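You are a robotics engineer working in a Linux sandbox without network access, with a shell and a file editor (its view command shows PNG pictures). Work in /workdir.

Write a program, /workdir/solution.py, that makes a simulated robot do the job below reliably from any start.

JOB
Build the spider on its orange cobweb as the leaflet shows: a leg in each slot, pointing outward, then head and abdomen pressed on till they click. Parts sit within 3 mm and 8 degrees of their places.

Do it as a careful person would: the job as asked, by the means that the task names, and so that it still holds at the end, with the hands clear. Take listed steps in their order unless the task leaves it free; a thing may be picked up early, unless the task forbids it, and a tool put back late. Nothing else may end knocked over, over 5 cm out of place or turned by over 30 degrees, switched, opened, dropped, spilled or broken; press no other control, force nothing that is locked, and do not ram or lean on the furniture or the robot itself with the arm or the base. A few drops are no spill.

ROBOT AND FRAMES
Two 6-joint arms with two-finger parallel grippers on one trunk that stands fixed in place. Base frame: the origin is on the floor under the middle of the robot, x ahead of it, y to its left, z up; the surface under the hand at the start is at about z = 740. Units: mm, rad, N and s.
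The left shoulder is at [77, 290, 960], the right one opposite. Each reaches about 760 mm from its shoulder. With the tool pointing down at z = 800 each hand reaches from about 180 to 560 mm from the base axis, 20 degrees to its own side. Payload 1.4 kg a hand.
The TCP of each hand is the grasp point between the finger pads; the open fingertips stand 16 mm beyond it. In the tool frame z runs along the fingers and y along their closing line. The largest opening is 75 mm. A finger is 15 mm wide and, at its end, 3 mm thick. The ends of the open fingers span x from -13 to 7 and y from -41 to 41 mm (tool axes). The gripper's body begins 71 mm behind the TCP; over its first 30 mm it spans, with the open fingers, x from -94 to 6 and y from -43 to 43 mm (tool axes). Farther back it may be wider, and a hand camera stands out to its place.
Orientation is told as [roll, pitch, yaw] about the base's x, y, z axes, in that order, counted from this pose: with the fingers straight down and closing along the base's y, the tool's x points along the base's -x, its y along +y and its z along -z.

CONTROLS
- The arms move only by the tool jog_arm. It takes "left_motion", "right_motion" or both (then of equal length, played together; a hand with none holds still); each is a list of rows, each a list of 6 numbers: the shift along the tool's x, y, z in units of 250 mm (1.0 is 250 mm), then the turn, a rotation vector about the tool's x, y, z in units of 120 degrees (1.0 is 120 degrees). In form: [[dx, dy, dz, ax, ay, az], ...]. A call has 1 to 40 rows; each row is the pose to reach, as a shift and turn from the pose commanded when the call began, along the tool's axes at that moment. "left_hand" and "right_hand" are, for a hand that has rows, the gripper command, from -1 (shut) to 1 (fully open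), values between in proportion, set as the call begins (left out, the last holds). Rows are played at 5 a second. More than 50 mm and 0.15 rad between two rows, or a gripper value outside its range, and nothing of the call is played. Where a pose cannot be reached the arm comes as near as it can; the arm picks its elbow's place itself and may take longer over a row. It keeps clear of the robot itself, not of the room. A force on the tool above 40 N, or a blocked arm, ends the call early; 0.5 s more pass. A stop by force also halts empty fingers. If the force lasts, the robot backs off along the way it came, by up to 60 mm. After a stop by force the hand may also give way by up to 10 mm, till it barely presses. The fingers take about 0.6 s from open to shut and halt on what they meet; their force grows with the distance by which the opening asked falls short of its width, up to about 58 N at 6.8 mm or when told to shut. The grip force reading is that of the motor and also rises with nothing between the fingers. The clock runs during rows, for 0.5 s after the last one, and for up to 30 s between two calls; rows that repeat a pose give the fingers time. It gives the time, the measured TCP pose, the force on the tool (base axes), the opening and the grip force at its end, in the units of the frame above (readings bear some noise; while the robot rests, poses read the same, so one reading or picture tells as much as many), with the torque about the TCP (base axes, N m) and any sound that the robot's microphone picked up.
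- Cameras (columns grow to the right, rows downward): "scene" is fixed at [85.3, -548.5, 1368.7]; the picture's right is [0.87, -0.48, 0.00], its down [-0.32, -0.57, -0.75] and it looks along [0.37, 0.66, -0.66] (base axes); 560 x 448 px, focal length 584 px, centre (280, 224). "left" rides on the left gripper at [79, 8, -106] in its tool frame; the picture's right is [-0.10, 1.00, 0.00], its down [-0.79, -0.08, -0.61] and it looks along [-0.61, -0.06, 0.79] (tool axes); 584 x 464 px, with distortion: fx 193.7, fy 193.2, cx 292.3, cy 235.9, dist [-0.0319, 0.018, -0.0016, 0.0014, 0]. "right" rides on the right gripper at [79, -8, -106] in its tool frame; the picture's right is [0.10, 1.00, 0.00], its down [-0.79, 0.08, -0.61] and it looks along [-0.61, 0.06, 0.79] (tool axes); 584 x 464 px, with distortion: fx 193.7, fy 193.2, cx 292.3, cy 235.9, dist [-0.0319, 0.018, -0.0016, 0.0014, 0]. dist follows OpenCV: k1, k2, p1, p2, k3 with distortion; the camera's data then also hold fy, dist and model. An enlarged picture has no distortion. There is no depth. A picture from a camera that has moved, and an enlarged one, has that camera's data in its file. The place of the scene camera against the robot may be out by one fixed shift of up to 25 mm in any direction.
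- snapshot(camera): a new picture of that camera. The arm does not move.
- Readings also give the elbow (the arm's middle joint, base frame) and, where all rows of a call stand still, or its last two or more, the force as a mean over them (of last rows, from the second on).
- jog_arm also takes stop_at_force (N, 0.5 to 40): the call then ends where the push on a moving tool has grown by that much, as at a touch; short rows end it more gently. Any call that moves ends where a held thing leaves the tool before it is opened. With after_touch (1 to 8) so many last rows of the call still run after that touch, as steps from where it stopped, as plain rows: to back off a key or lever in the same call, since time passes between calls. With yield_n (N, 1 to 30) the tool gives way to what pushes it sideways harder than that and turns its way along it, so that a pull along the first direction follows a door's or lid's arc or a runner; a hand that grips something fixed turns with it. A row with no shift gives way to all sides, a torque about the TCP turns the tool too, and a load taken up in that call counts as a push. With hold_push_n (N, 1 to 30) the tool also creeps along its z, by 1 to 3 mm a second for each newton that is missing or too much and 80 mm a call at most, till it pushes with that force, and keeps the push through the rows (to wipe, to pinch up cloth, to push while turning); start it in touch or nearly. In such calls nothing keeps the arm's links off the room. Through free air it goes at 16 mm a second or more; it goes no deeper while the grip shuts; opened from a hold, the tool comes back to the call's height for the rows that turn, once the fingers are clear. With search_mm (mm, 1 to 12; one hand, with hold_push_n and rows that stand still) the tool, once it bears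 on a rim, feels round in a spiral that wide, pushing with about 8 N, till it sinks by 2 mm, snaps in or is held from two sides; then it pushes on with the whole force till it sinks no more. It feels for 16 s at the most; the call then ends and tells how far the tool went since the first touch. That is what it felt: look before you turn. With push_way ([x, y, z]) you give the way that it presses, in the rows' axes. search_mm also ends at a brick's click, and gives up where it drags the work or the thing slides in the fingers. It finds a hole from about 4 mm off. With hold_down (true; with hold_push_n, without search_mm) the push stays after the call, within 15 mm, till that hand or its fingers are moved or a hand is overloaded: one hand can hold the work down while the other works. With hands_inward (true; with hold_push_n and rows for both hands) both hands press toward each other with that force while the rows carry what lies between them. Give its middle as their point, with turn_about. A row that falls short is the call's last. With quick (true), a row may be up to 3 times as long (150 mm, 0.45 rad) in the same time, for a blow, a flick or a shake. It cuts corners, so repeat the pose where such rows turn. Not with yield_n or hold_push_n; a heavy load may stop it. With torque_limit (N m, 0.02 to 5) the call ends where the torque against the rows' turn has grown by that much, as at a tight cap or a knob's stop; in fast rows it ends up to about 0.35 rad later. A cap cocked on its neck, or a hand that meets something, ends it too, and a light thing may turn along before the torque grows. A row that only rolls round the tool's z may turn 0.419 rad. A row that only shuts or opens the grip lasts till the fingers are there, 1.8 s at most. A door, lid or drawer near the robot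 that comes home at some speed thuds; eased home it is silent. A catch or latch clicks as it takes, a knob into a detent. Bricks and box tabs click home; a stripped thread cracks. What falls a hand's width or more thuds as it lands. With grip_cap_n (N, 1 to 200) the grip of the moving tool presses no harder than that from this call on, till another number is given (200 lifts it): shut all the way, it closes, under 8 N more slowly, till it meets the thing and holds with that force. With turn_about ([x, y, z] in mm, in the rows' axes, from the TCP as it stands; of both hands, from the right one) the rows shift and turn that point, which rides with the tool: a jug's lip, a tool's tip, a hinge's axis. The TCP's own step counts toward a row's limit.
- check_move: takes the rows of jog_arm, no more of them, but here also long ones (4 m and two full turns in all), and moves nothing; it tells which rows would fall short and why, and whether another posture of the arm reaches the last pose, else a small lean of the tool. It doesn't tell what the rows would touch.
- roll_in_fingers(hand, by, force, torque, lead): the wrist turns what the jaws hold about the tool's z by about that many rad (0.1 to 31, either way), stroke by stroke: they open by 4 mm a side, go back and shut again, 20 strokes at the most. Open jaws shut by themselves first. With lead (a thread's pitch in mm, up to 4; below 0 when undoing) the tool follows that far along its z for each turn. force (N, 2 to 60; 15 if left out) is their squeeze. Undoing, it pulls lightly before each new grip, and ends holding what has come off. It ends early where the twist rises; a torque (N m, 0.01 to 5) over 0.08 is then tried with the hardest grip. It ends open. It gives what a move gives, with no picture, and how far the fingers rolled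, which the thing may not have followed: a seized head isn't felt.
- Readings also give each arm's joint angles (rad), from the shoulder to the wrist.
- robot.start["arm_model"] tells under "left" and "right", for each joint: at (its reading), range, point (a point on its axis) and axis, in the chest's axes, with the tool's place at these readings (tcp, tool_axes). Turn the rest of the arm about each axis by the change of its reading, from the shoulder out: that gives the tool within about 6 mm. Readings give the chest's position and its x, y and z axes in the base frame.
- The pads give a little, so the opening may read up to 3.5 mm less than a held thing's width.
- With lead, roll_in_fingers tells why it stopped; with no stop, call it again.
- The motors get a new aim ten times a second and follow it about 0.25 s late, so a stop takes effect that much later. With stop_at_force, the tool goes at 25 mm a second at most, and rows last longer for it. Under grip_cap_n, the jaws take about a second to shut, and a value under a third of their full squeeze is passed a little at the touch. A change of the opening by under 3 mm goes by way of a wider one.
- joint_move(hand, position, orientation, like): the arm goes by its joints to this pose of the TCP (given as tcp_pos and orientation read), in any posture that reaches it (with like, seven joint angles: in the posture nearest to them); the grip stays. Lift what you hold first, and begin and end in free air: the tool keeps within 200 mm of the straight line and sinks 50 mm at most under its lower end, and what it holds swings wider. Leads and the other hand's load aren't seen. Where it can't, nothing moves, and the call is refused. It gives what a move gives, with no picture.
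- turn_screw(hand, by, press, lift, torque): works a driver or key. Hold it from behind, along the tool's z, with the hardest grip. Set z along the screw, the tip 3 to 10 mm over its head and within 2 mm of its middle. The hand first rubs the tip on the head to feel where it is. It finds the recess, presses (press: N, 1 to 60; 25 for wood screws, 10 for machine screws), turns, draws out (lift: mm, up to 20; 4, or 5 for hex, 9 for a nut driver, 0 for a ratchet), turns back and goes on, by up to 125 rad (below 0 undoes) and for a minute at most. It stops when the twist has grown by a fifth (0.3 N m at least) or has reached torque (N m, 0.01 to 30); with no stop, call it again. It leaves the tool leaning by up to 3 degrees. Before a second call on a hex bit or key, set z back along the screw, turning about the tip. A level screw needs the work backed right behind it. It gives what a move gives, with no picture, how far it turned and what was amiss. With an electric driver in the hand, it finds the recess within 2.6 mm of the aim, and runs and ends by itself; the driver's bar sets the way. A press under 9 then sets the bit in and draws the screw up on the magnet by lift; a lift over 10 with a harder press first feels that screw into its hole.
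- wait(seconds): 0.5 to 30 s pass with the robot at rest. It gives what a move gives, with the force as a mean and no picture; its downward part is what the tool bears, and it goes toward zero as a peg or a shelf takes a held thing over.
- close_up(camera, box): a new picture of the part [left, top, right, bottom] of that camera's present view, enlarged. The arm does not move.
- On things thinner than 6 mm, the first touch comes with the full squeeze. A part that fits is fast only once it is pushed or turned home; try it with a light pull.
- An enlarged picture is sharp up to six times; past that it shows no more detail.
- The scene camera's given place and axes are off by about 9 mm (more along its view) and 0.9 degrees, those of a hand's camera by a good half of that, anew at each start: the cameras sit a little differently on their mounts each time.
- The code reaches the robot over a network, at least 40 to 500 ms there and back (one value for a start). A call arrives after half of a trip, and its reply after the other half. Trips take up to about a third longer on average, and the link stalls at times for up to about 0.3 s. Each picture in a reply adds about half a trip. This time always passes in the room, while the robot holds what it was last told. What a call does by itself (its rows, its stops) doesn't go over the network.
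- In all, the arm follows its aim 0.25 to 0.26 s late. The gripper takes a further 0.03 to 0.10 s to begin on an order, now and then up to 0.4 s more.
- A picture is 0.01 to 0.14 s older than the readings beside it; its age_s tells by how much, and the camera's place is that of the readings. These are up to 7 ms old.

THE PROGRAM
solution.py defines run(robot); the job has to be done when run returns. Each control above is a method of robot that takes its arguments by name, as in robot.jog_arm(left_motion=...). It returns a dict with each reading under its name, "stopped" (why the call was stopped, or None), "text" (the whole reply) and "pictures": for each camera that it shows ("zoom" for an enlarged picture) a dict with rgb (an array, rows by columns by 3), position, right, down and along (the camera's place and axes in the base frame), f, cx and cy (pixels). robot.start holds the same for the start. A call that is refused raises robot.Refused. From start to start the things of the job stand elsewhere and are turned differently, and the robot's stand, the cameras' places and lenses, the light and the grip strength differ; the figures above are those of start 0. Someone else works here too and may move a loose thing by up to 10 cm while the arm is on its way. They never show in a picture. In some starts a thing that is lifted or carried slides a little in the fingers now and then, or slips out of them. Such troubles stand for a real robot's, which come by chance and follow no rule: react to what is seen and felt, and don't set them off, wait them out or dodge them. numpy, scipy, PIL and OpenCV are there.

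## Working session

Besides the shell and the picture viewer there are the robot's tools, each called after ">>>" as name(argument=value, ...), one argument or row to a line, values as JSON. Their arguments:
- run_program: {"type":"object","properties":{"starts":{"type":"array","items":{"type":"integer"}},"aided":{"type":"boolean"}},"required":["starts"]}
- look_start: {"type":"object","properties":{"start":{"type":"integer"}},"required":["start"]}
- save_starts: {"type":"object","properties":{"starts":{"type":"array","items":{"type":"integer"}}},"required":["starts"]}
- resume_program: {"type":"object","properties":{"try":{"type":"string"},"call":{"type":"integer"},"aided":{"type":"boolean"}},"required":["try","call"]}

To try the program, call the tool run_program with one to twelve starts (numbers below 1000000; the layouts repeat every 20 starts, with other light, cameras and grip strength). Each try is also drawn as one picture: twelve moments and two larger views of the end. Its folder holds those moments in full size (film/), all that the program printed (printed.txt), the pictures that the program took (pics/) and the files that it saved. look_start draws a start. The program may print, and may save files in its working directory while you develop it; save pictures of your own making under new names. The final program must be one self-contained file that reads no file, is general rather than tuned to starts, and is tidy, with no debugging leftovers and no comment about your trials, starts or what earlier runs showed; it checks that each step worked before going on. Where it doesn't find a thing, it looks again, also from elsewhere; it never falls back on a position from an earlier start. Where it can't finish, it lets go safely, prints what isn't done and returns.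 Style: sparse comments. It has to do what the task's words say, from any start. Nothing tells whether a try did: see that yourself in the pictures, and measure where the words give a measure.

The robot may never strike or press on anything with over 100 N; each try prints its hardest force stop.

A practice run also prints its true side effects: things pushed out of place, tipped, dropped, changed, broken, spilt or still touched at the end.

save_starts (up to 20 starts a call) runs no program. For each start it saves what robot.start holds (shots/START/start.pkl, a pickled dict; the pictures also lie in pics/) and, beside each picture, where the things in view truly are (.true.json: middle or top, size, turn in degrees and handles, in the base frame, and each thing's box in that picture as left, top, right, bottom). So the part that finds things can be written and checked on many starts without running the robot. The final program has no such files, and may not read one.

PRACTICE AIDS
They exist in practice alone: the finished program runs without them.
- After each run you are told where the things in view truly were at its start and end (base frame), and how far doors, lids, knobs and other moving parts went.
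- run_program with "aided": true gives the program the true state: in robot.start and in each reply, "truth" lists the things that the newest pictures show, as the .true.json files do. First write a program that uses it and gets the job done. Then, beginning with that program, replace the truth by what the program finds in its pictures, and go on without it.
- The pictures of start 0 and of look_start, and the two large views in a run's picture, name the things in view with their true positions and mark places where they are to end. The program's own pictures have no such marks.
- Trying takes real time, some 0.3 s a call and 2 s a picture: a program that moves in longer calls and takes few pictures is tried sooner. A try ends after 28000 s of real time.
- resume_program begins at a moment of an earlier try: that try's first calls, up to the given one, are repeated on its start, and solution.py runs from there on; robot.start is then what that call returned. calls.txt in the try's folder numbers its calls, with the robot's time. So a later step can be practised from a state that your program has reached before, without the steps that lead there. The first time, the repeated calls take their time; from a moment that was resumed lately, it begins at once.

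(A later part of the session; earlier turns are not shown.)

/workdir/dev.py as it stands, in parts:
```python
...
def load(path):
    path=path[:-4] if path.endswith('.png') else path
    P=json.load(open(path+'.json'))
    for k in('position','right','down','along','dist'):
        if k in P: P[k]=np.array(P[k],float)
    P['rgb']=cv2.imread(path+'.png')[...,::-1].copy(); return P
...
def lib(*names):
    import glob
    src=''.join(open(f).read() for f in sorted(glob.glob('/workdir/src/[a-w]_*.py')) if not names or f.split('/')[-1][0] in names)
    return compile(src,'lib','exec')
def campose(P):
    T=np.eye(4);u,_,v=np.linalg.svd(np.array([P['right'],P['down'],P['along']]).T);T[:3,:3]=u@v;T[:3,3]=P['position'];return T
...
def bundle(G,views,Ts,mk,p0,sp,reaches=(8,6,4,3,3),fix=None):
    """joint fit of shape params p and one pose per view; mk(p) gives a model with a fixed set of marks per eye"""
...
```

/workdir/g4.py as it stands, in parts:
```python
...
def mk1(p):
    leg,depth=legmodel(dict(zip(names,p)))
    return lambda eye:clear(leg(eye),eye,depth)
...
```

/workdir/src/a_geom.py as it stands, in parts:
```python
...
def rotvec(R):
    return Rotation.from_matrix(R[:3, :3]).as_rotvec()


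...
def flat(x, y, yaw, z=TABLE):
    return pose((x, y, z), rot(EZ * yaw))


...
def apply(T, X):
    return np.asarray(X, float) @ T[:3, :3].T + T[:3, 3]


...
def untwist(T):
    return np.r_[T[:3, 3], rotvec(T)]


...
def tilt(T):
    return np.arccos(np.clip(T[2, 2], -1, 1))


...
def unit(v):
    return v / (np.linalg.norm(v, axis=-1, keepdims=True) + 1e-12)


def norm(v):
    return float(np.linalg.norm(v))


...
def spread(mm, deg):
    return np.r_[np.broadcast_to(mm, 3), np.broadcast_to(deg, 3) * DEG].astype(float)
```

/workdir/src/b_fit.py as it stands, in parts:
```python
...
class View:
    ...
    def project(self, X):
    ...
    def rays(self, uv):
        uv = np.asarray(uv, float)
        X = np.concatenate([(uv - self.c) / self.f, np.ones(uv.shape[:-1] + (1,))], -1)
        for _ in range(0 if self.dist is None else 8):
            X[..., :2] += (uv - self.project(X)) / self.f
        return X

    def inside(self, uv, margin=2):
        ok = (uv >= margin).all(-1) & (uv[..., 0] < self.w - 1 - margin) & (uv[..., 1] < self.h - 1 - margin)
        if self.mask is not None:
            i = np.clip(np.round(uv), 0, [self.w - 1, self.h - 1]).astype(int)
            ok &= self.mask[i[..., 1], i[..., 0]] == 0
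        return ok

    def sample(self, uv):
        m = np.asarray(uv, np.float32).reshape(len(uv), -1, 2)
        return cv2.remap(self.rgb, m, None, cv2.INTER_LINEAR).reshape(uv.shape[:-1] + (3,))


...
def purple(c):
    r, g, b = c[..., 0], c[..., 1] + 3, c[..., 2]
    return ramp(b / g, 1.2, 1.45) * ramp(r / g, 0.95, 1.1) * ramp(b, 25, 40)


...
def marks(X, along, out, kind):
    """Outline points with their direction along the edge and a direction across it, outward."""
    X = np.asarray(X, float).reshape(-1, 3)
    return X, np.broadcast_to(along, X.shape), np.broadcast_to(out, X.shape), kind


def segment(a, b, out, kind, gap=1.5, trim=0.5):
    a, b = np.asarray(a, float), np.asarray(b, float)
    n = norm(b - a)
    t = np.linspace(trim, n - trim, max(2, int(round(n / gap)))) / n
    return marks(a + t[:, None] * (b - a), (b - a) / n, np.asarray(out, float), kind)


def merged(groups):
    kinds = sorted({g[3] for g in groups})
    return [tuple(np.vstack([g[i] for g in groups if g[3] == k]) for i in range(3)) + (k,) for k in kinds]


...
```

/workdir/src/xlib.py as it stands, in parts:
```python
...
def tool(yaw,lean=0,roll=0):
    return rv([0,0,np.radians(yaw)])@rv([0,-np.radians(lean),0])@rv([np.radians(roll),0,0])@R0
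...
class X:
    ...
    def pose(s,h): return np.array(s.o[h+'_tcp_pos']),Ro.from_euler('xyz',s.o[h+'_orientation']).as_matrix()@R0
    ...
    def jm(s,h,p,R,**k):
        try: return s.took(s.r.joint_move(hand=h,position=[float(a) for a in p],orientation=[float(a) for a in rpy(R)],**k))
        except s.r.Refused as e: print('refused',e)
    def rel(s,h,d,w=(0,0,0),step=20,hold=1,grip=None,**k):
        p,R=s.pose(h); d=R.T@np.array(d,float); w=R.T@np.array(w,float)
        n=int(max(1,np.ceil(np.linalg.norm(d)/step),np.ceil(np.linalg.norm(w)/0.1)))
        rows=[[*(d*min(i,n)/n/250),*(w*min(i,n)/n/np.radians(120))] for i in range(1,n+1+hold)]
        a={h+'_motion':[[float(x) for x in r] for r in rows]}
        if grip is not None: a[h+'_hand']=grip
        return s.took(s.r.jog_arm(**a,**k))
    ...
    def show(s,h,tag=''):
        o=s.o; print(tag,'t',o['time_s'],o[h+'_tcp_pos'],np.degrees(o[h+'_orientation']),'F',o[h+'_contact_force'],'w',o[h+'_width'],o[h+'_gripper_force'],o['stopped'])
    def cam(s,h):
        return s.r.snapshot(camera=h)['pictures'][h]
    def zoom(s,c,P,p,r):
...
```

View /workdir/pics/a.png

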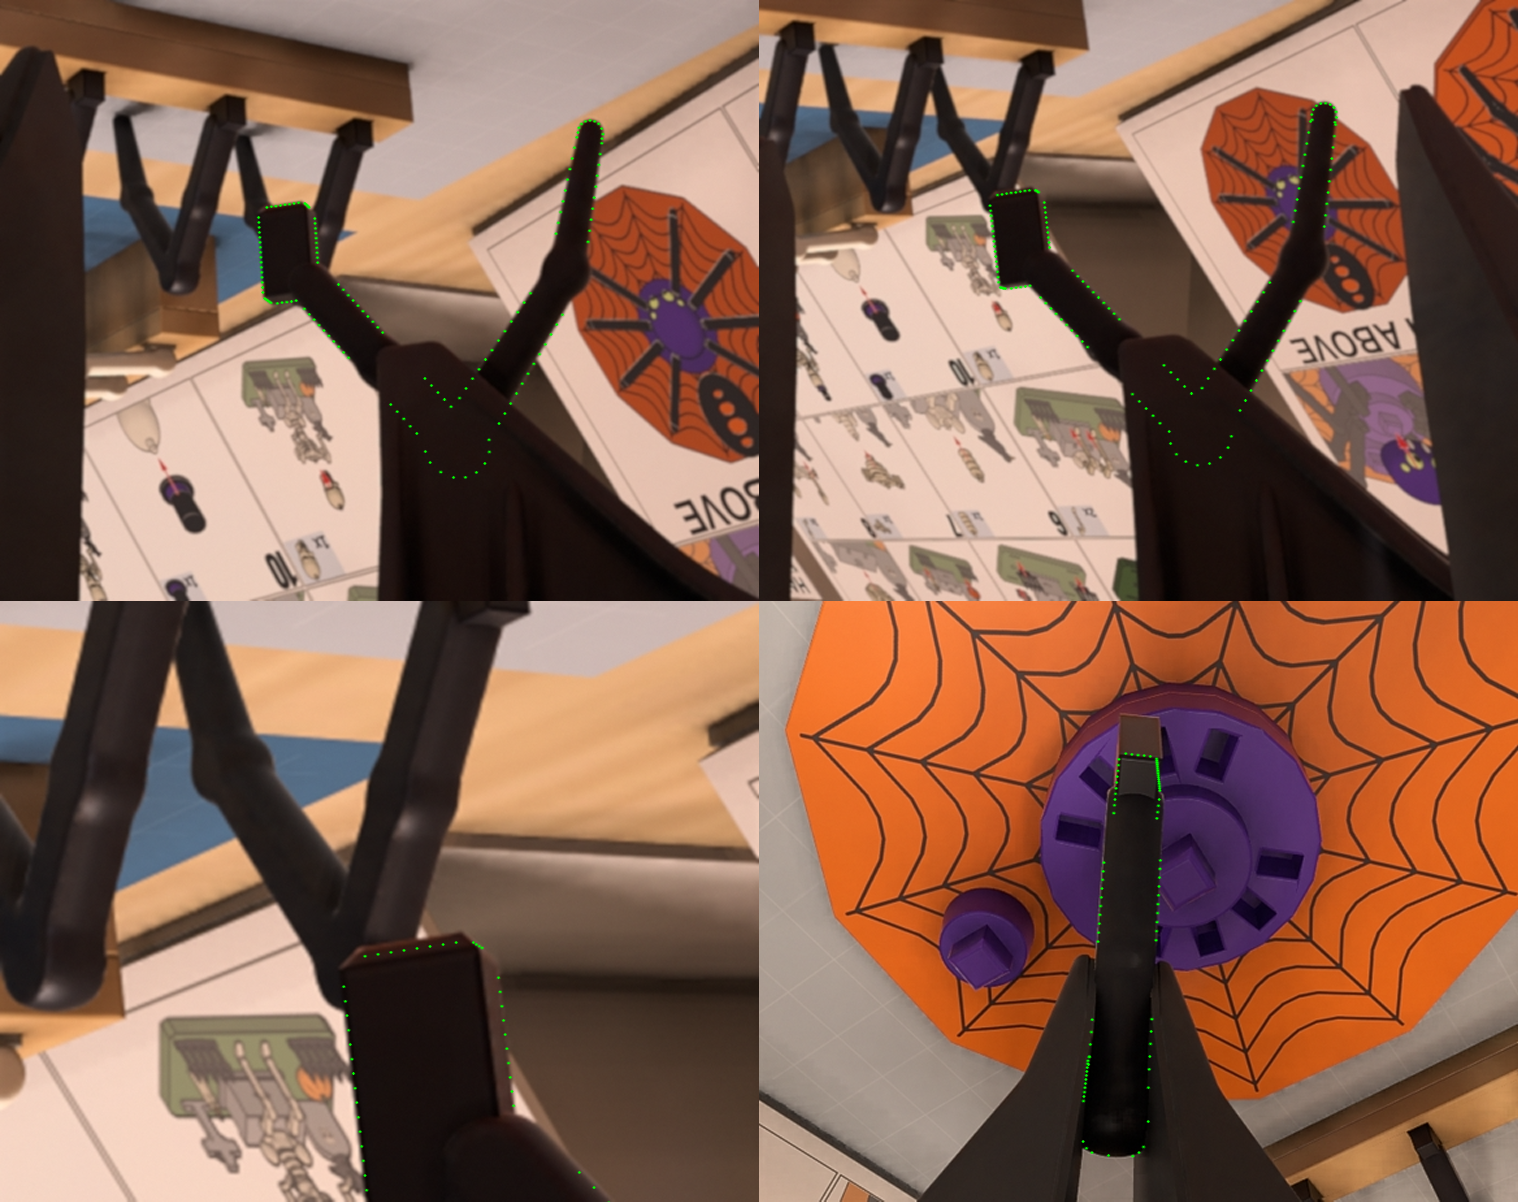

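```bash
cd /workdir; cat > g6.py <<'E'
from g4 import *
import pickle
p,V,Ts,V2,T2=pickle.load(open('/tmp/legv2.pkl','rb'))
p[2]=7.7;p[4]=1.2;p[5]=1.3
def mk2(x):
    q=p.copy();q[:6]=x;return mk1(q)
x,T,sd=bundle(globals(),V2[:3],T2[:3],mk2,p[:6],[.3,.05,1,.1,.6,.6],(6,4,3,3));print(x,sd)
E
python3 g6.py
cat > src/e4.py <<'E'
def run(robot):
    x=X(robot); tr={t['name']:t for t in robot.start['truth']}
    c=np.array(tr['cobweb stand']['centre']); log=[]
    def shot(h,tag):
        P=x.cam(h); log.append((h,tag,{k:v for k,v in x.o.items() if k not in('pictures','truth')},P)); return P
    def zm(h,tag,P,p,r):
        Z=x.zoom(h,P,p,r); log.append((h,tag,{k:v for k,v in x.o.items() if k not in('pictures','truth')},Z))
    for h,s,o in(('left',1,'right'),('right',-1,'left')):
        x.jm(o,[300,-s*330,960],tool(0))
        if x.jm(h,[320,s*120,980],tool(-s*15,10)): P=shot(h,'survey')
        for g in (1,-0.3):
            if x.jm(h,[c[0]-80,c[1]+s*20,870],tool(0,0)):
                x.rel(h,[0,0,0],grip=g,hold=3); P=shot(h,'f'); zm(h,'fingers',P,x.pose(h)[0],40)
        for yaw,z,dz in ((-140,830,0),(-105,830,0),(-105,815,0),(-105,830,0),(-60,850,20),(45,830,0),(75,830,0),(75,815,0),(75,830,0)):
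            a=np.radians(yaw*s); p=[c[0]+55*np.cos(a),c[1]+55*np.sin(a),z]
            if x.jm(h,p,tool(yaw*s,dz)): shot(h,'p')
        for n in ('spider head','spider abdomen'):
            if n in tr and tr[n]['centre'][1]*s>-60:
                q=np.array(tr[n]['centre'])
                for yaw,ln in((-s*70,0),(s*20,25)):
                    x.rel(h,[0,0,0],grip=1)
                    if x.jm(h,q+[0,0,75],tool(yaw,ln)): P=shot(h,'near'); zm(h,n,P,q,42)
    pickle.dump((robot.start['truth'],log),open('log.pkl','wb'))
E
cat src/xlib.py src/e4.py > solution.py
```

```text
6 inl 226.0 of 332 rms 0.331
4 inl 227.0 of 313 rms 0.325
3 inl 226.0 of 314 rms 0.31
3 inl 225.0 of 314 rms 0.308
[ 4.29  3.    8.62 26.69  0.37  1.3 ] [0.05 0.05 0.15 0.08 0.16 0.6 ]
```

>>> run_program(
  starts=[0,17,12],
  aided=true,
)

```text
start 0: the program ran to its end; ended at 47 s after 74 calls; force stops 0; side effects: none; picture: runs/007_start0/film.png
truly, at the start (base frame, mm): cobweb stand middle [388.0, -3.0, 760.0], turned -93.0 degrees; spider leg middle [338.0, 154.0, 772.0], turned 90.0 degrees; spider leg middle [380.0, 154.0, 772.0], turned 90.0 degrees; spider leg middle [422.0, 154.0, 772.0], turned 90.0 degrees; spider leg middle [464.0, 154.0, 772.0], turned 90.0 degrees; spider leg middle [338.0, -190.0, 772.0], turned -90.0 degrees; spider leg middle [380.0, -190.0, 772.0], turned -90.0 degrees; spider leg middle [422.0, -190.0, 772.0], turned -90.0 degrees; spider leg middle [464.0, -190.0, 772.0], turned -90.0 degrees; spider head middle [263.0, 145.0, 753.0], turned 0.0 degrees; spider abdomen middle [223.0, -85.0, 761.0], turned 91.0 degrees; backbone middle [351.0, -338.0, 758.0], turned -70.0 degrees; leg bone middle [464.0, -331.0, 767.0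], turned 180.0 degrees; ribcage middle [271.0, -358.0, 765.0], turned -98.0 degrees; leg bone middle [464.0, -369.0, 767.0], turned 180.0 degrees; grinning skull middle [352.0, -428.0, 773.0], turned -105.0 degrees
truly, at the end (base frame, mm): cobweb stand middle [388.0, -3.0, 760.0], turned -93.0 degrees; spider leg middle [338.0, 154.0, 772.0], turned 90.0 degrees; spider leg middle [380.0, 154.0, 772.0], turned 90.0 degrees; spider leg middle [422.0, 154.0, 772.0], turned 90.0 degrees; spider leg middle [464.0, 154.0, 772.0], turned 90.0 degrees; spider leg middle [338.0, -190.0, 772.0], turned -90.0 degrees; spider leg middle [380.0, -190.0, 772.0], turned -90.0 degrees; spider leg middle [422.0, -190.0, 772.0], turned -90.0 degrees; spider leg middle [464.0, -190.0, 772.0], turned -90.0 degrees; spider head middle [263.0, 145.0, 753.0], turned 0.0 degrees; spider abdomen middle [223.0, -85.0, 761.0], turned 91.0 degrees; ribcage middle [271.0, -358.0, 765.0], turned -98.0 degrees; backbone middle [351.0, -338.0, 758.0], turned -70.0 degrees; leg bone middle [464.0, -331.0, 767.0], turned 180.0 degrees; grinning skull middle [352.0, -428.0, 773.0], turned -105.0 degrees; leg bone middle [464.0, -369.0, 767.0], turned 180.0 degrees

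start 17: the program ran to its end; ended at 59 s after 74 calls; force stops 0; side effects: none; picture: runs/007_start17/film.png
truly, at the start (base frame, mm): cobweb stand middle [388.0, 0.0, 760.0], turned -90.0 degrees; spider leg middle [338.0, 154.0, 772.0], turned 90.0 degrees; spider leg middle [380.0, 154.0, 772.0], turned 90.0 degrees; spider leg middle [422.0, 154.0, 772.0], turned 90.0 degrees; spider leg middle [464.0, 154.0, 772.0], turned 90.0 degrees; spider leg middle [338.0, -190.0, 772.0], turned -90.0 degrees; spider leg middle [380.0, -190.0, 772.0], turned -90.0 degrees; spider leg middle [422.0, -190.0, 772.0], turned -90.0 degrees; spider leg middle [464.0, -190.0, 772.0], turned -90.0 degrees; spider head middle [232.0, 93.0, 753.0], turned -40.0 degrees; spider abdomen middle [525.0, -197.0, 761.0], turned 156.0 degrees; backbone middle [351.0, -338.0, 758.0], turned -70.0 degrees; leg bone middle [464.0, -331.0, 767.0], turned 180.0 degrees; ribcage middle [271.0, -358.0, 765.0], turned -98.0 degrees; leg bone middle [464.0, -369.0, 767.0], turned 180.0 degrees; grinning skull middle [352.0, -428.0, 773.0], turned -105.0 degrees
truly, at the end (base frame, mm): cobweb stand middle [388.0, 0.0, 760.0], turned -90.0 degrees; spider leg middle [338.0, 154.0, 772.0], turned 90.0 degrees; spider leg middle [380.0, 154.0, 772.0], turned 90.0 degrees; spider leg middle [422.0, 154.0, 772.0], turned 90.0 degrees; spider leg middle [464.0, 154.0, 772.0], turned 90.0 degrees; spider leg middle [338.0, -190.0, 772.0], turned -90.0 degrees; spider leg middle [380.0, -190.0, 772.0], turned -90.0 degrees; spider leg middle [422.0, -190.0, 772.0], turned -90.0 degrees; spider leg middle [464.0, -190.0, 772.0], turned -90.0 degrees; spider head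 middle [248.0, 17.0, 754.0], turned -41.0 degrees; spider abdomen middle [525.0, -197.0, 761.0], turned 156.0 degrees; leg bone middle [464.0, -331.0, 767.0], turned 180.0 degrees; leg bone middle [464.0, -369.0, 767.0], turned 180.0 degrees; arm bone middle [465.0, -407.0, 768.0], turned 180.0 degrees; backbone middle [351.0, -338.0, 758.0], turned -70.0 degrees; leaflet middle [688.0, -16.0, 873.0], turned -88.0 degrees

start 12: the program ran to its end; ended at 81 s after 74 calls; force stops 0; side effects: none; picture: runs/007_start12/film.png
truly, at the start (base frame, mm): cobweb stand middle [370.0, 23.0, 760.0], turned -91.0 degrees; spider leg middle [288.0, 204.0, 772.0], turned 90.0 degrees; spider leg middle [330.0, 204.0, 772.0], turned 90.0 degrees; spider leg middle [372.0, 204.0, 772.0], turned 90.0 degrees; spider leg middle [414.0, 204.0, 772.0], turned 90.0 degrees; spider leg middle [288.0, -140.0, 772.0], turned -90.0 degrees; spider leg middle [330.0, -140.0, 772.0], turned -90.0 degrees; spider leg middle [372.0, -140.0, 772.0], turned -90.0 degrees; spider leg middle [414.0, -140.0, 772.0], turned -90.0 degrees; spider head middle [481.0, 189.0, 753.0], turned -124.0 degrees; spider abdomen middle [498.0, -206.0, 761.0], turned -17.0 degrees; backbone middle [301.0, -288.0, 758.0], turned -70.0 degrees; leg bone middle [414.0, -281.0, 767.0], turned 180.0 degrees; ribcage middle [221.0, -308.0, 765.0], turned -98.0 degrees; leg bone middle [414.0, -319.0, 767.0], turned 180.0 degrees; grinning skull middle [302.0, -378.0, 773.0], turned -105.0 degrees
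truly, at the end (base frame, mm): cobweb stand middle [370.0, 23.0, 760.0], turned -91.0 degrees; spider leg middle [288.0, 204.0, 772.0], turned 90.0 degrees; spider leg middle [330.0, 204.0, 772.0], turned 90.0 degrees; spider leg middle [372.0, 204.0, 772.0], turned 90.0 degrees; spider leg middle [414.0, 204.0, 772.0], turned 90.0 degrees; spider leg middle [288.0, -140.0, 772.0], turned -90.0 degrees; spider leg middle [330.0, -140.0, 772.0], turned -90.0 degrees; spider leg middle [372.0, -140.0, 772.0], turned -90.0 degrees; spider leg middle [414.0, -140.0, 772.0], turned -90.0 degrees; spider head middle [481.0, 189.0, 753.0], turned -124.0 degrees; spider abdomen middle [498.0, -206.0, 761.0], turned -17.0 degrees; leg bone middle [414.0, -281.0, 767.0], turned 180.0 degrees; leg bone middle [414.0, -319.0, 767.0], turned 180.0 degrees; arm bone middle [415.0, -357.0, 768.0], turned 180.0 degrees; arm bone middle [415.0, -395.0, 768.0], turned 180.0 degrees; backbone middle [301.0, -288.0, 758.0], turned -70.0 degrees
```

```bash
cd /workdir; ls runs/007*
```

```text
runs/007_start0:
calls.txt
film
film.png
log.pkl
pics
printed.txt
solution.py

runs/007_start12:
calls.txt
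film
film.png
log.pkl
pics
printed.txt
solution.py

runs/007_start17:
calls.txt
film
film.png
log.pkl
pics
printed.txt
solution.py
```

```bash
cd /workdir; cat > src/c_models.py <<'E'

# ---------------------------------------------------------------- the kit's parts (mm, origin on the table)

PLATE, DISC, NECK, PEG = 4.0, 23.75, 31.3, 40.5
POST_Y, POST = 62.0, 15.6
SLOT_R = 25.0
SLOTS = np.radians([230, 198, 166, 134, -50, -18, 14, 46])


def circle(r, z, n=48, phase=0.0):
    a = phase + 2 * np.pi * np.arange(n) / n
    return np.c_[r * np.cos(a), r * np.sin(a), np.full(n, float(z))]


def ring_marks(r, z, kind, n=48):
    u = circle(1, 0, n)
    return marks(circle(r, z, n), np.cross(EZ, u), u, kind)


def polygon(V, kind, gap, trim=1.0):
    return [segment(a, b, np.cross(b - a, EZ), kind, gap, trim) for a, b in zip(V, np.roll(V, -1, 0))]


def chosen(group, ok):
    return group[0][ok], group[1][ok], group[2][ok], group[3]


def behind_body(X, eye):
    hidden = np.zeros(len(X), bool)
    for y, r, top in ((0, 36, DISC), (0, 17.5, NECK), (0, 8, PEG), (POST_Y, 13.5, POST), (POST_Y, 8, POST + 9)):
        a = X[:, :2] - [0, y]
        d = (eye[:2] - X[:, :2]) * np.clip((top - X[:, 2]) / (eye[2] - X[:, 2]), 0, 1)[:, None]
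        s = np.clip(-(a * d).sum(1) / ((d * d).sum(1) + 1e-9), 0, 1)
        hidden |= (np.linalg.norm(a + s[:, None] * d, axis=1) < r) & (X[:, 2] < top - 1)
    return hidden


def web_threads():
    groups, sag = [], 1 - np.array([0, 0.116, 0.169, 0.169, 0.116, 0])
    for a in (15 + 30 * np.arange(12)) * DEG:
        u = np.array([np.cos(a), np.sin(a), 0])
        r = (np.arange(3, 7)[:, None] + [0.3, 0.55, 0.75]).reshape(-1, 1) * 94 / 7
        groups.append(marks(r * u + PLATE * EZ, u, np.cross(EZ, u), "thread"))
        b = a + np.arange(6) * 6 * DEG
        for r in np.arange(3, 8) * 94 / 7:
            V = np.c_[r * sag * np.cos(b), r * sag * np.sin(b), np.full(6, PLATE)]
            d = unit(np.diff(V, axis=0))
            groups.append(marks((V[1:] + V[:-1]) / 2, d, np.cross(EZ, d), "thread"))
    return merged(groups)[0]


THREADS = web_threads()
RIM = merged(polygon(circle(100, PLATE, 12, 15 * DEG), "orange", 8, 5))[0]
SLOT_RIMS = merged([g for a in SLOTS for g in polygon(
    np.array([[-5.3, -3.3, DISC], [5.3, -3.3, DISC], [5.3, 3.3, DISC], [-5.3, 3.3, DISC]]) @ rot(EZ * a).T
    + SLOT_R * rot(EZ * a)[:, 0], "any", 2.5)])[0]


def disc_edge(eye):
    g = ring_marks(34.2, DISC, "purple")
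    return chosen(g, ((eye - g[0]) * g[2]).sum(1) < 0)


def web_outline(eye):
    return [ring_marks(98.3, PLATE - 1, "orange", 90), disc_edge(eye)]


def web_model(eye):
    far = chosen(RIM, ((eye - RIM[0]) * RIM[2]).sum(1) < 0)
    return [chosen(g, ~behind_body(g[0], eye)) for g in (THREADS, far)] + [disc_edge(eye)]


def web_and_slots(eye):
    return web_model(eye) + [chosen(SLOT_RIMS, ~behind_body(SLOT_RIMS[0], eye))]

E
cat > src/d_find.py <<'E'

# ---------------------------------------------------------------- finding things anywhere in a picture

def on_plane(view, camera, uv, z):
    d = view.rays(uv) @ camera[:3, :3].T
    return camera[:3, 3] + d * ((z - camera[2, 3]) / np.minimum(d[..., 2:], -0.05))


def colour_at(view, T, X, test):
    """Mean of a colour test over those model points that are in the picture, and their share."""
    Y = apply(T, X)
    uv = view.project(Y)
    ok = view.inside(uv) & (Y[:, 2] > 20)
    return (float(test(view.sample(uv[ok])).mean()) if ok.any() else 0.0), float(ok.mean())


def blobs(view, camera, mask, z):
    """Middle on the plane z and area across the line of sight (mm2) of each patch of mask."""
    n, labels, stats, middles = cv2.connectedComponentsWithStats(mask.astype(np.uint8))
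    for i in range(1, n):
        if stats[i, 4] >= 4:
            ray = view.rays(middles[i])
            p = on_plane(view, camera, middles[i], z)
            area = stats[i, 4] * (norm(p - camera[:3, 3]) / view.f[0]) ** 2 / norm(ray) ** 3
            yield p, area


def closed(mask, k=5):
    return cv2.morphologyEx(mask.astype(np.uint8), cv2.MORPH_CLOSE, np.ones((k, k), np.uint8))


def settle_web(view, T, sigma):
    """Fits the outline, then the threads; the heading is right but for a multiple of 30 degrees."""
    size = view.f[0] / norm(T[:3, 3])
    reaches = [int(np.clip(r * size, 3, 60)) for r in (22, 14, 8, 4)]
    T = fit(view, web_outline, T, sigma, reaches=reaches).T
    turns = [T @ flat(0, 0, a * DEG, 0) for a in range(-15, 15, 3)]
    reach = int(np.clip(3 * size, 3, 12))
    S = max((fit(view, web_model, S, sigma, reaches=(reach,)) for S in turns), key=lambda r: r.hits).T
    return fit(view, web_model, S, sigma, reaches=(reach, reach, 4, 3, 3))


def post_side(view, T):
    spot = np.vstack([circle(r, POST, 8) for r in (3, 8)]) + POST_Y * EY
    turns = [T @ flat(0, 0, k * 30 * DEG, 0) for k in range(12)]
    score = np.array([np.prod(colour_at(view, S, spot, purple)) - 0.5 * colour_at(view, S, spot, orange)[0]
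                      - behind_body(spot - POST_Y * EY + apply(inv(T) @ S, POST_Y * EY) + 12 * EZ, inv(T)[:3, 3]).mean()
                      for S in turns])
    best, second = np.argsort(-score)[:2]
    return turns[best] if score[best] > 0.35 and score[best] > score[second] + 0.3 else None


def find_web(view, camera, expect=None):
    """The cobweb in the camera, or None. With expect (its heading), the rear post need not show."""
    found = []
    for p, area in blobs(view, camera, closed(purple(view.rgb) > 0.5), TABLE + DISC):
        T = inv(camera) @ flat(p[0], p[1], expect or 0.0)
        share, seen = colour_at(view, T, np.vstack([circle(65, PLATE), circle(80, PLATE)]), orange)
        if 900 < area < 9000 and share > 0.3 and seen > 0.3:
            r = settle_web(view, T, spread(25, 4))
            if r.share > 0.3 and r.hits > 70 and tilt(camera @ r.T) < 12 * DEG:
                found.append(r)
    if not found:
        return None
    r = max(found, key=lambda r: r.hits)
    T = post_side(view, r.T)
    if T is None and expect is None:
        return None
    r.T = r.T if T is None else T
    return r

E
cat > h1.py <<'E'
from dev import *
import pickle,time
exec(lib('a','b','c','d'))
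def toolpose(o,h): return pose(o[h+'_tcp_pos'],Rotation.from_euler('xyz',o[h+'_orientation']).as_matrix()@DOWN)
out=[]
for s in (0,17,12):
    tr,log=pickle.load(open(f'runs/007_start{s}/log.pkl','rb'));t=[t for t in tr if 'cobweb' in t['name']][0];W=flat(*t['centre'][:2],t['yaw']*DEG)
    for h,tag,o,P in log:
        if 'dist' not in P:continue
        v=View(P);C=campose(P);t0=time.time();r=find_web(v,C,t['yaw']*DEG)
        if r is None: print(s,h,tag,None);continue
        Ct=W@inv(r.T);A=toolpose(o,h);At=Ct@inv(C)@A
        print(s,h[0],tag,'%.2f %d %.1fs'%(r.share,r.hits,time.time()-t0),'tool',untwist(inv(A)@At)/spread(1,1),'world',At[:3,3]-A[:3,3],rotvec(At@inv(A))/DEG,np.array(o[h+'_joint angles'])[[0,1,3,4,5,6]])
        out.append((s,h,tag,o,C,Ct))
pickle.dump(out,open('/tmp/err.pkl','wb'))
E
python3 h1.py | sed 's/  */ /g' | head -64
```

```text
0 l survey 0.32 137 0.2s tool [ 7.25 2.1 -4.95 -0.56 -0.47 2.26] world [-7.18 4.05 3.68] [ 0.78 -0.7 -2.13] [0.59 0.18 1.61 1.19 1.62 0.33]
0 l f 0.49 213 0.4s tool [ 4.91 2.54 -3.2 -0.76 -0.89 2.32] world [-4.92 2.53 3.19] [ 0.77 -0.88 -2.32] [0.77 0.58 1.52 1.05 1.58 0.77]
0 l f 0.45 196 0.2s tool [ 4.56 2.66 -2.99 -0.67 -0.81 2.22] world [-4.57 2.68 2.96] [ 0.68 -0.81 -2.22] [0.77 0.57 1.52 1.04 1.57 0.77]
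0 l p 0.96 454 0.2s tool [ 7.2 6.98 -2.77 0.53 1.22 2.21] world [10. -0.72 2.78] [ 1.19 -0.58 -2.21] [ 0.97 0.78 1.35 1.02 1.57 -1.47]
0 l p 0.95 449 0.2s tool [ 4.88 7.78 -2.26 -0.31 1.21 2.31] world [8.78 2.66 2.3 ] [ 1.1 -0.63 -2.31] [ 0.92 1.05 0.84 1.25 1.57 -0.92]
0 l p 0.96 444 0.2s tool [ 5.16 7.23 -2.63 -0.23 1.26 2.35] world [8.33 3.06 2.65] [ 1.16 -0.55 -2.34] [ 0.92 1.06 0.88 1.2 1.57 -0.92]
0 l p 0.97 453 0.2s tool [ 4.7 7.08 -1.03 -0.17 1.29 2.34] world [8.07 2.66 1.03] [ 1.19 -0.5 -2.34] [ 0.92 1.06 0.84 1.25 1.57 -0.92]
0 l p 0.95 338 0.4s tool [ 6.17 6.83 -2.56 -1.12 0.92 2.52] world [2.6 9.19 0.4 ] [ 1.75 -1.18 -2. ] [ 0.77 0.83 1.18 0.81 1.48 -0.26]
0 l p 0.95 442 0.4s tool [ 4.58 2.72 -4.79 0.09 -0.77 2.27] world [-5.2 -1.28 4.76] [ 0.49 -0.61 -2.27] [0.53 0.84 1.22 1.07 1.57 1.31]
0 l p 0.95 439 0.5s tool [ 5.42 3.1 -4.08 0.38 -0.68 2.26] world [-4.38 -4.43 4.09] [ 0.54 -0.54 -2.27] [0.53 0.66 1.57 0.93 1.57 1.83]
0 l p 0.97 440 0.3s tool [ 5.2 3.04 -4.85 0.53 -0.63 2.27] world [-4.29 -4.23 4.85] [ 0.47 -0.68 -2.27] [0.53 0.67 1.6 0.88 1.57 1.84]
0 l p 0.95 440 0.3s tool [ 5.44 3.11 -4.22 0.46 -0.66 2.26] world [-4.41 -4.44 4.23] [ 0.52 -0.62 -2.26] [0.53 0.65 1.58 0.92 1.57 1.84]
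0 left near None
0 l near 0.47 179 0.3s tool [ 6.18 2.95 -4.77 -0.35 -0.68 2.39] world [-8.16 0.18 1.78] [ 1.46 -0.19 -2.03] [0.76 0.03 2.44 0.47 1.96 1.07]
0 r survey 0.77 337 0.3s tool [-5.4 0.59 10.19 0.3 -0.17 -4.69] world [ 6.69 2.48 -9.07] [-1.03 -0.47 4.56] [0.59 0.17 1.62 1.18 1.62 0.32]
0 r f 0.82 354 0.2s tool [-7.52 -0.92 11.64 0.72 -0.47 -4.46] world [ 7.57 -0.91 -11.61] [-0.74 -0.46 4.45] [0.76 0.56 1.54 1.04 1.57 0.76]
0 r f 0.69 298 0.2s tool [-8. -1.07 11.67 0.67 -0.46 -4.36] world [ 8.03 -1.07 -11.65] [-0.68 -0.45 4.36] [0.76 0.56 1.54 1.04 1.57 0.76]
0 r p 0.99 432 0.2s tool [-4.88 -0.37 11.73 -0.96 0.24 -4.52] world [ -3.49 3.44 -11.73] [-0.9 0.43 4.52] [ 0.96 0.75 1.38 1. 1.57 -1.48]
0 r p 0.99 423 0.2s tool [-6.28 -0.67 12.08 -0.51 0.54 -4.61] world [ -0.95 6.3 -12.06] [-0.67 0.33 4.61] [ 0.92 1.02 0.91 1.21 1.57 -0.92]
0 r p 0.98 412 0.3s tool [-5.73 -0.41 12.51 -0.59 0.72 -4.59] world [ -1.09 5.64 -12.51] [-0.86 0.38 4.59] [ 0.92 1.03 0.94 1.17 1.57 -0.92]
0 r p 0.99 424 0.3s tool [-5.69 -0.44 13.34 -0.61 0.66 -4.56] world [ -1.09 5.57 -13.35] [-0.79 0.43 4.56] [ 0.92 1.02 0.91 1.21 1.57 -0.92]
0 r p 0.99 306 0.5s tool [-4.3 -2.09 13.56 0.02 1.05 -4.38] world [ 6.11 6.38 -11.34] [-1.65 -0.75 4.12] [ 0.76 0.81 1.22 0.79 1.48 -0.27]
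0 r p 0.99 416 0.3s tool [-7.21 0.79 11.05 0.34 -0.67 -4.49] world [ 5.74 -4.45 -11.05] [-0.74 -0.26 4.48] [0.52 0.83 1.25 1.06 1.57 1.3 ]
0 r p 0.99 412 0.5s tool [-6.38 0.58 12.05 0.3 -0.99 -4.58] world [ 2.17 -6.02 -12.05] [-1. 0.04 4.58] [0.52 0.64 1.59 0.92 1.57 1.82]
0 r p 0.99 402 0.5s tool [-6.37 1.05 11.31 0.18 -0.99 -4.55] world [ 2.68 -5.85 -11.33] [-0.99 -0.09 4.55] [0.52 0.66 1.61 0.87 1.57 1.82]
0 r p 0.99 412 0.6s tool [-6.56 0.91 12.29 0.21 -0.96 -4.54] world [ 2.57 -6.1 -12.29] [-0.96 -0.04 4.55] [0.52 0.64 1.59 0.91 1.57 1.82]
0 r near 0.49 199 0.3s tool [-6.16 -2.79 11.13 0.26 0.35 -4.55] world [ 4.7 4.77 -11.17] [-0.4 -0.11 4.56] [ 0.96 0.31 2.07 0.77 1.57 -0.26]
0 r near 0.53 206 0.6s tool [-8.84 -0.85 13.18 0.28 -0.88 -4.67] world [12.48 -5.39 -8.22] [-2.38 -0.07 4.13] [1.03 0.11 2.31 0.64 2. 1.36]
17 l survey 0.69 300 0.3s tool [ 5.9 7.84 2.55 -0.18 0.93 2.15] world [-3.12 8.95 -3.6 ] [ 0.78 0.74 -2.09] [0.59 0.17 1.62 1.18 1.62 0.32]
17 l f 0.82 356 0.4s tool [ 3.09 9.16 3. -1.1 0.56 2.14] world [-3.03 9.18 -3.02] [ 1.11 0.55 -2.13] [0.76 0.57 1.53 1.04 1.57 0.76]
17 l f 0.71 308 0.4s tool [ 2.57 9.42 3.25 -1.09 0.54 2.02] world [-2.55 9.42 -3.24] [ 1.1 0.54 -2.02] [0.77 0.57 1.53 1.04 1.57 0.77]
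17 l p 0.98 456 0.3s tool [ 9.46 3.07 4.98 1.85 -0.05 2.14] world [ 9.2 3.75 -4.99] [ 1.38 1.23 -2.14] [ 0.96 0.76 1.37 1.01 1.57 -1.48]
17 l p 0.98 459 0.2s tool [9.5 6.5 4.74 1.48 0.73 2.14] world [ 8.81 7.42 -4.74] [ 1.11 1.22 -2.15] [ 0.92 1.03 0.88 1.22 1.57 -0.92]
17 l p 0.98 450 0.2s tool [9.62 5.69 4.94 1.53 0.79 2.16] world [ 8.04 7.78 -4.93] [ 1.17 1.27 -2.15] [ 0.92 1.04 0.92 1.18 1.57 -0.92]
17 l p 0.99 459 0.2s tool [9.32 6.41 5.38 1.51 0.71 2.14] world [ 8.63 7.3 -5.38] [ 1.08 1.27 -2.14] [ 0.92 1.04 0.88 1.23 1.57 -0.92]
17 l p 0.99 360 0.5s tool [9.63 9.1 4.83 0.56 1.59 1.98] world [ 4.23 11.01 -7.74] [ 1.45 0.67 -2.05] [ 0.77 0.81 1.2 0.79 1.48 -0.27]
17 l p 0.99 450 0.3s tool [ 0.87 6.32 2.9 -1.28 0.11 1.93] world [-5.06 3.87 -2.93] [ 0.84 0.97 -1.93] [0.53 0.84 1.23 1.07 1.57 1.31]
17 l p 0.98 441 0.4s tool [ 1.05 4.76 3.84 -1.34 -0.72 1.94] world [-4.89 0.26 -3.81] [ 1.04 1.12 -1.94] [0.53 0.65 1.58 0.93 1.57 1.83]
17 l p 0.99 438 0.4s tool [ 0.99 4.58 2.95 -1.28 -0.66 1.95] world [-4.68 0.24 -2.95] [ 0.97 1.06 -1.95] [0.53 0.66 1.61 0.87 1.57 1.83]
17 l p 0.98 441 0.4s tool [ 1.03 4.73 4.04 -1.3 -0.73 1.96] world [-4.85 0.26 -4.03] [ 1.04 1.08 -1.96] [0.53 0.64 1.58 0.92 1.57 1.83]
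17 left near None
17 l near 0.37 136 0.2s tool [ 550.43 569.73 -103.29 1.17 -10.76 1.33] world [-703. 356.25 -130.8 ] [ 3.1 -10.31 -1.74] [0.99 0.12 2.33 0.58 1.98 1.31]
17 r survey 0.52 228 0.2s tool [-1.96 -0.74 2.08 2.2 1.63 -1.94] world [ 2.4 -0.12 -1.71] [-2.84 0.92 1.53] [0.59 0.17 1.62 1.19 1.62 0.32]
17 r f 0.70 303 0.3s tool [-7.82 -2.48 3.17 2.76 0.65 -1.77] world [ 7.83 -2.44 -3.17] [-2.77 0.63 1.77] [0.76 0.57 1.53 1.04 1.57 0.76]
17 r f 0.64 278 0.2s tool [-8.31 -2.87 3.16 2.79 0.75 -1.66] world [ 8.32 -2.85 -3.16] [-2.79 0.74 1.66] [0.76 0.57 1.53 1.04 1.57 0.76]
17 r p 0.97 449 0.3s tool [ 3.84 6.41 2.97 -1.91 1.93 -1.77] world [-1.22 -7.38 -2.95] [-2.7 -0.24 1.77] [ 0.96 0.76 1.37 1.01 1.57 -1.47]
17 r p 0.97 454 0.3s tool [ 2.74 1.3 3.15 -0.73 2.92 -1.87] world [-0.51 -2.96 -3.18] [-3.02 -0.08 1.85] [ 0.92 1.02 0.89 1.22 1.57 -0.92]
17 r p 0.98 452 0.2s tool [ 2.74 1.8 2.9 -0.83 3.05 -1.92] world [-1.01 -3.1 -2.92] [-3.17 -0. 1.91] [ 0.92 1.03 0.92 1.18 1.57 -0.92]
17 r p 0.98 455 0.2s tool [ 2.59 1.7 3.9 -0.82 3.02 -1.92] world [-0.96 -2.94 -3.91] [-3.14 0.01 1.91] [ 0.92 1.03 0.89 1.22 1.57 -0.92]
17 r p 0.99 350 0.6s tool [ 1.83 -2.38 4.95 1.06 3.34 -1.85] world [ 2.07 -1.26 -5.25] [-3.71 0.25 1.36] [ 0.77 0.81 1.22 0.79 1.48 -0.27]
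17 r p 0.99 412 0.4s tool [-10.31 1.5 3.28 2.47 -0.43 -1.8 ] world [ 8.39 -6.18 -3.28] [-2.06 1.43 1.8 ] [0.53 0.84 1.23 1.07 1.57 1.31]
17 r p 0.99 404 0.2s tool [-10.42 3.26 4.98 1.88 -1.55 -1.83] world [ 5.86 -9.21 -4.99] [-1.99 1.41 1.84] [0.52 0.64 1.59 0.92 1.57 1.83]
17 r p 0.99 400 0.5s tool [-10.98 3.81 3.97 1.77 -1.5 -1.79] world [ 6.57 -9.59 -3.98] [-1.92 1.31 1.78] [0.53 0.66 1.61 0.87 1.57 1.83]
17 r p 0.99 405 0.7s tool [-10.89 3.84 4.88 1.74 -1.52 -1.77] world [ 6.59 -9.49 -4.87] [-1.93 1.27 1.77] [0.53 0.64 1.59 0.91 1.57 1.83]
17 r near 0.34 133 0.2s tool [-1.75 3.36 2.25 -0.83 2.54 -1.79] world [-2.55 2.8 -2.25] [-2.1 1.65 1.79] [ 0.29 1.05 0.81 1.27 1.57 -0.93]
17 right near None
12 l survey 0.70 309 0.3s tool [-4.47 2.49 -0.39 -0.03 -2.24 -2.62] world [4.83 1.32 1.12] [-0.95 -2.06 2.59] [0.59 0.18 1.62 1.19 1.62 0.33]
12 l f 0.76 331 0.4s tool [-5.05 3.37 2.21 0.5 -2.23 -2.5 ] world [ 5.09 3.34 -2.19] [-0.53 -2.23 2.5 ] [0.75 0.46 1.69 0.98 1.57 0.74]
12 l f 0.63 272 0.4s tool [-5.17 3.63 2.34 0.46 -2.13 -2.56] world [ 5.18 3.62 -2.33] [-0.47 -2.13 2.56] [0.75 0.46 1.69 0.98 1.57 0.75]
12 l p 0.99 414 0.3s tool [-12.64 5.24 1.8 -1.22 0.29 -2.56] world [ -6.24 -12.17 -1.85] [-0.74 -1.02 2.56] [ 0.97 0.66 1.55 0.93 1.57 -1.46]
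12 l p 0.98 411 0.3s tool [-11.14 3.03 2.6 -1.37 -0.55 -2.51] world [ -0.02 -11.55 -2.57] [-0.91 -1.17 2.51] [ 0.92 0.87 1.18 1.09 1.57 -0.92]
12 l p 0.98 398 0.3s tool [-10.88 3.11 2.81 -1.39 -0.5 -2.55] world [ 0.13 -11.33 -2.77] [-0.86 -1.2 2.55] [ 0.92 0.89 1.2 1.05 1.57 -0.92]
12 l p 0.99 414 0.2s tool [-10.83 2.97 3.42 -1.34 -0.46 -2.54] world [ -0.01 -11.23 -3.43] [-0.81 -1.17 2.54] [ 0.92 0.88 1.17 1.09 1.57 -0.92]
12 l p 0.98 300 0.4s tool [-6.97 3.51 0.82 -1.05 -1.16 -2.26] world [ 6.45 -4.19 1.57] [-0.89 -0.78 2.48] [ 0.76 0.69 1.41 0.71 1.48 -0.28]
```

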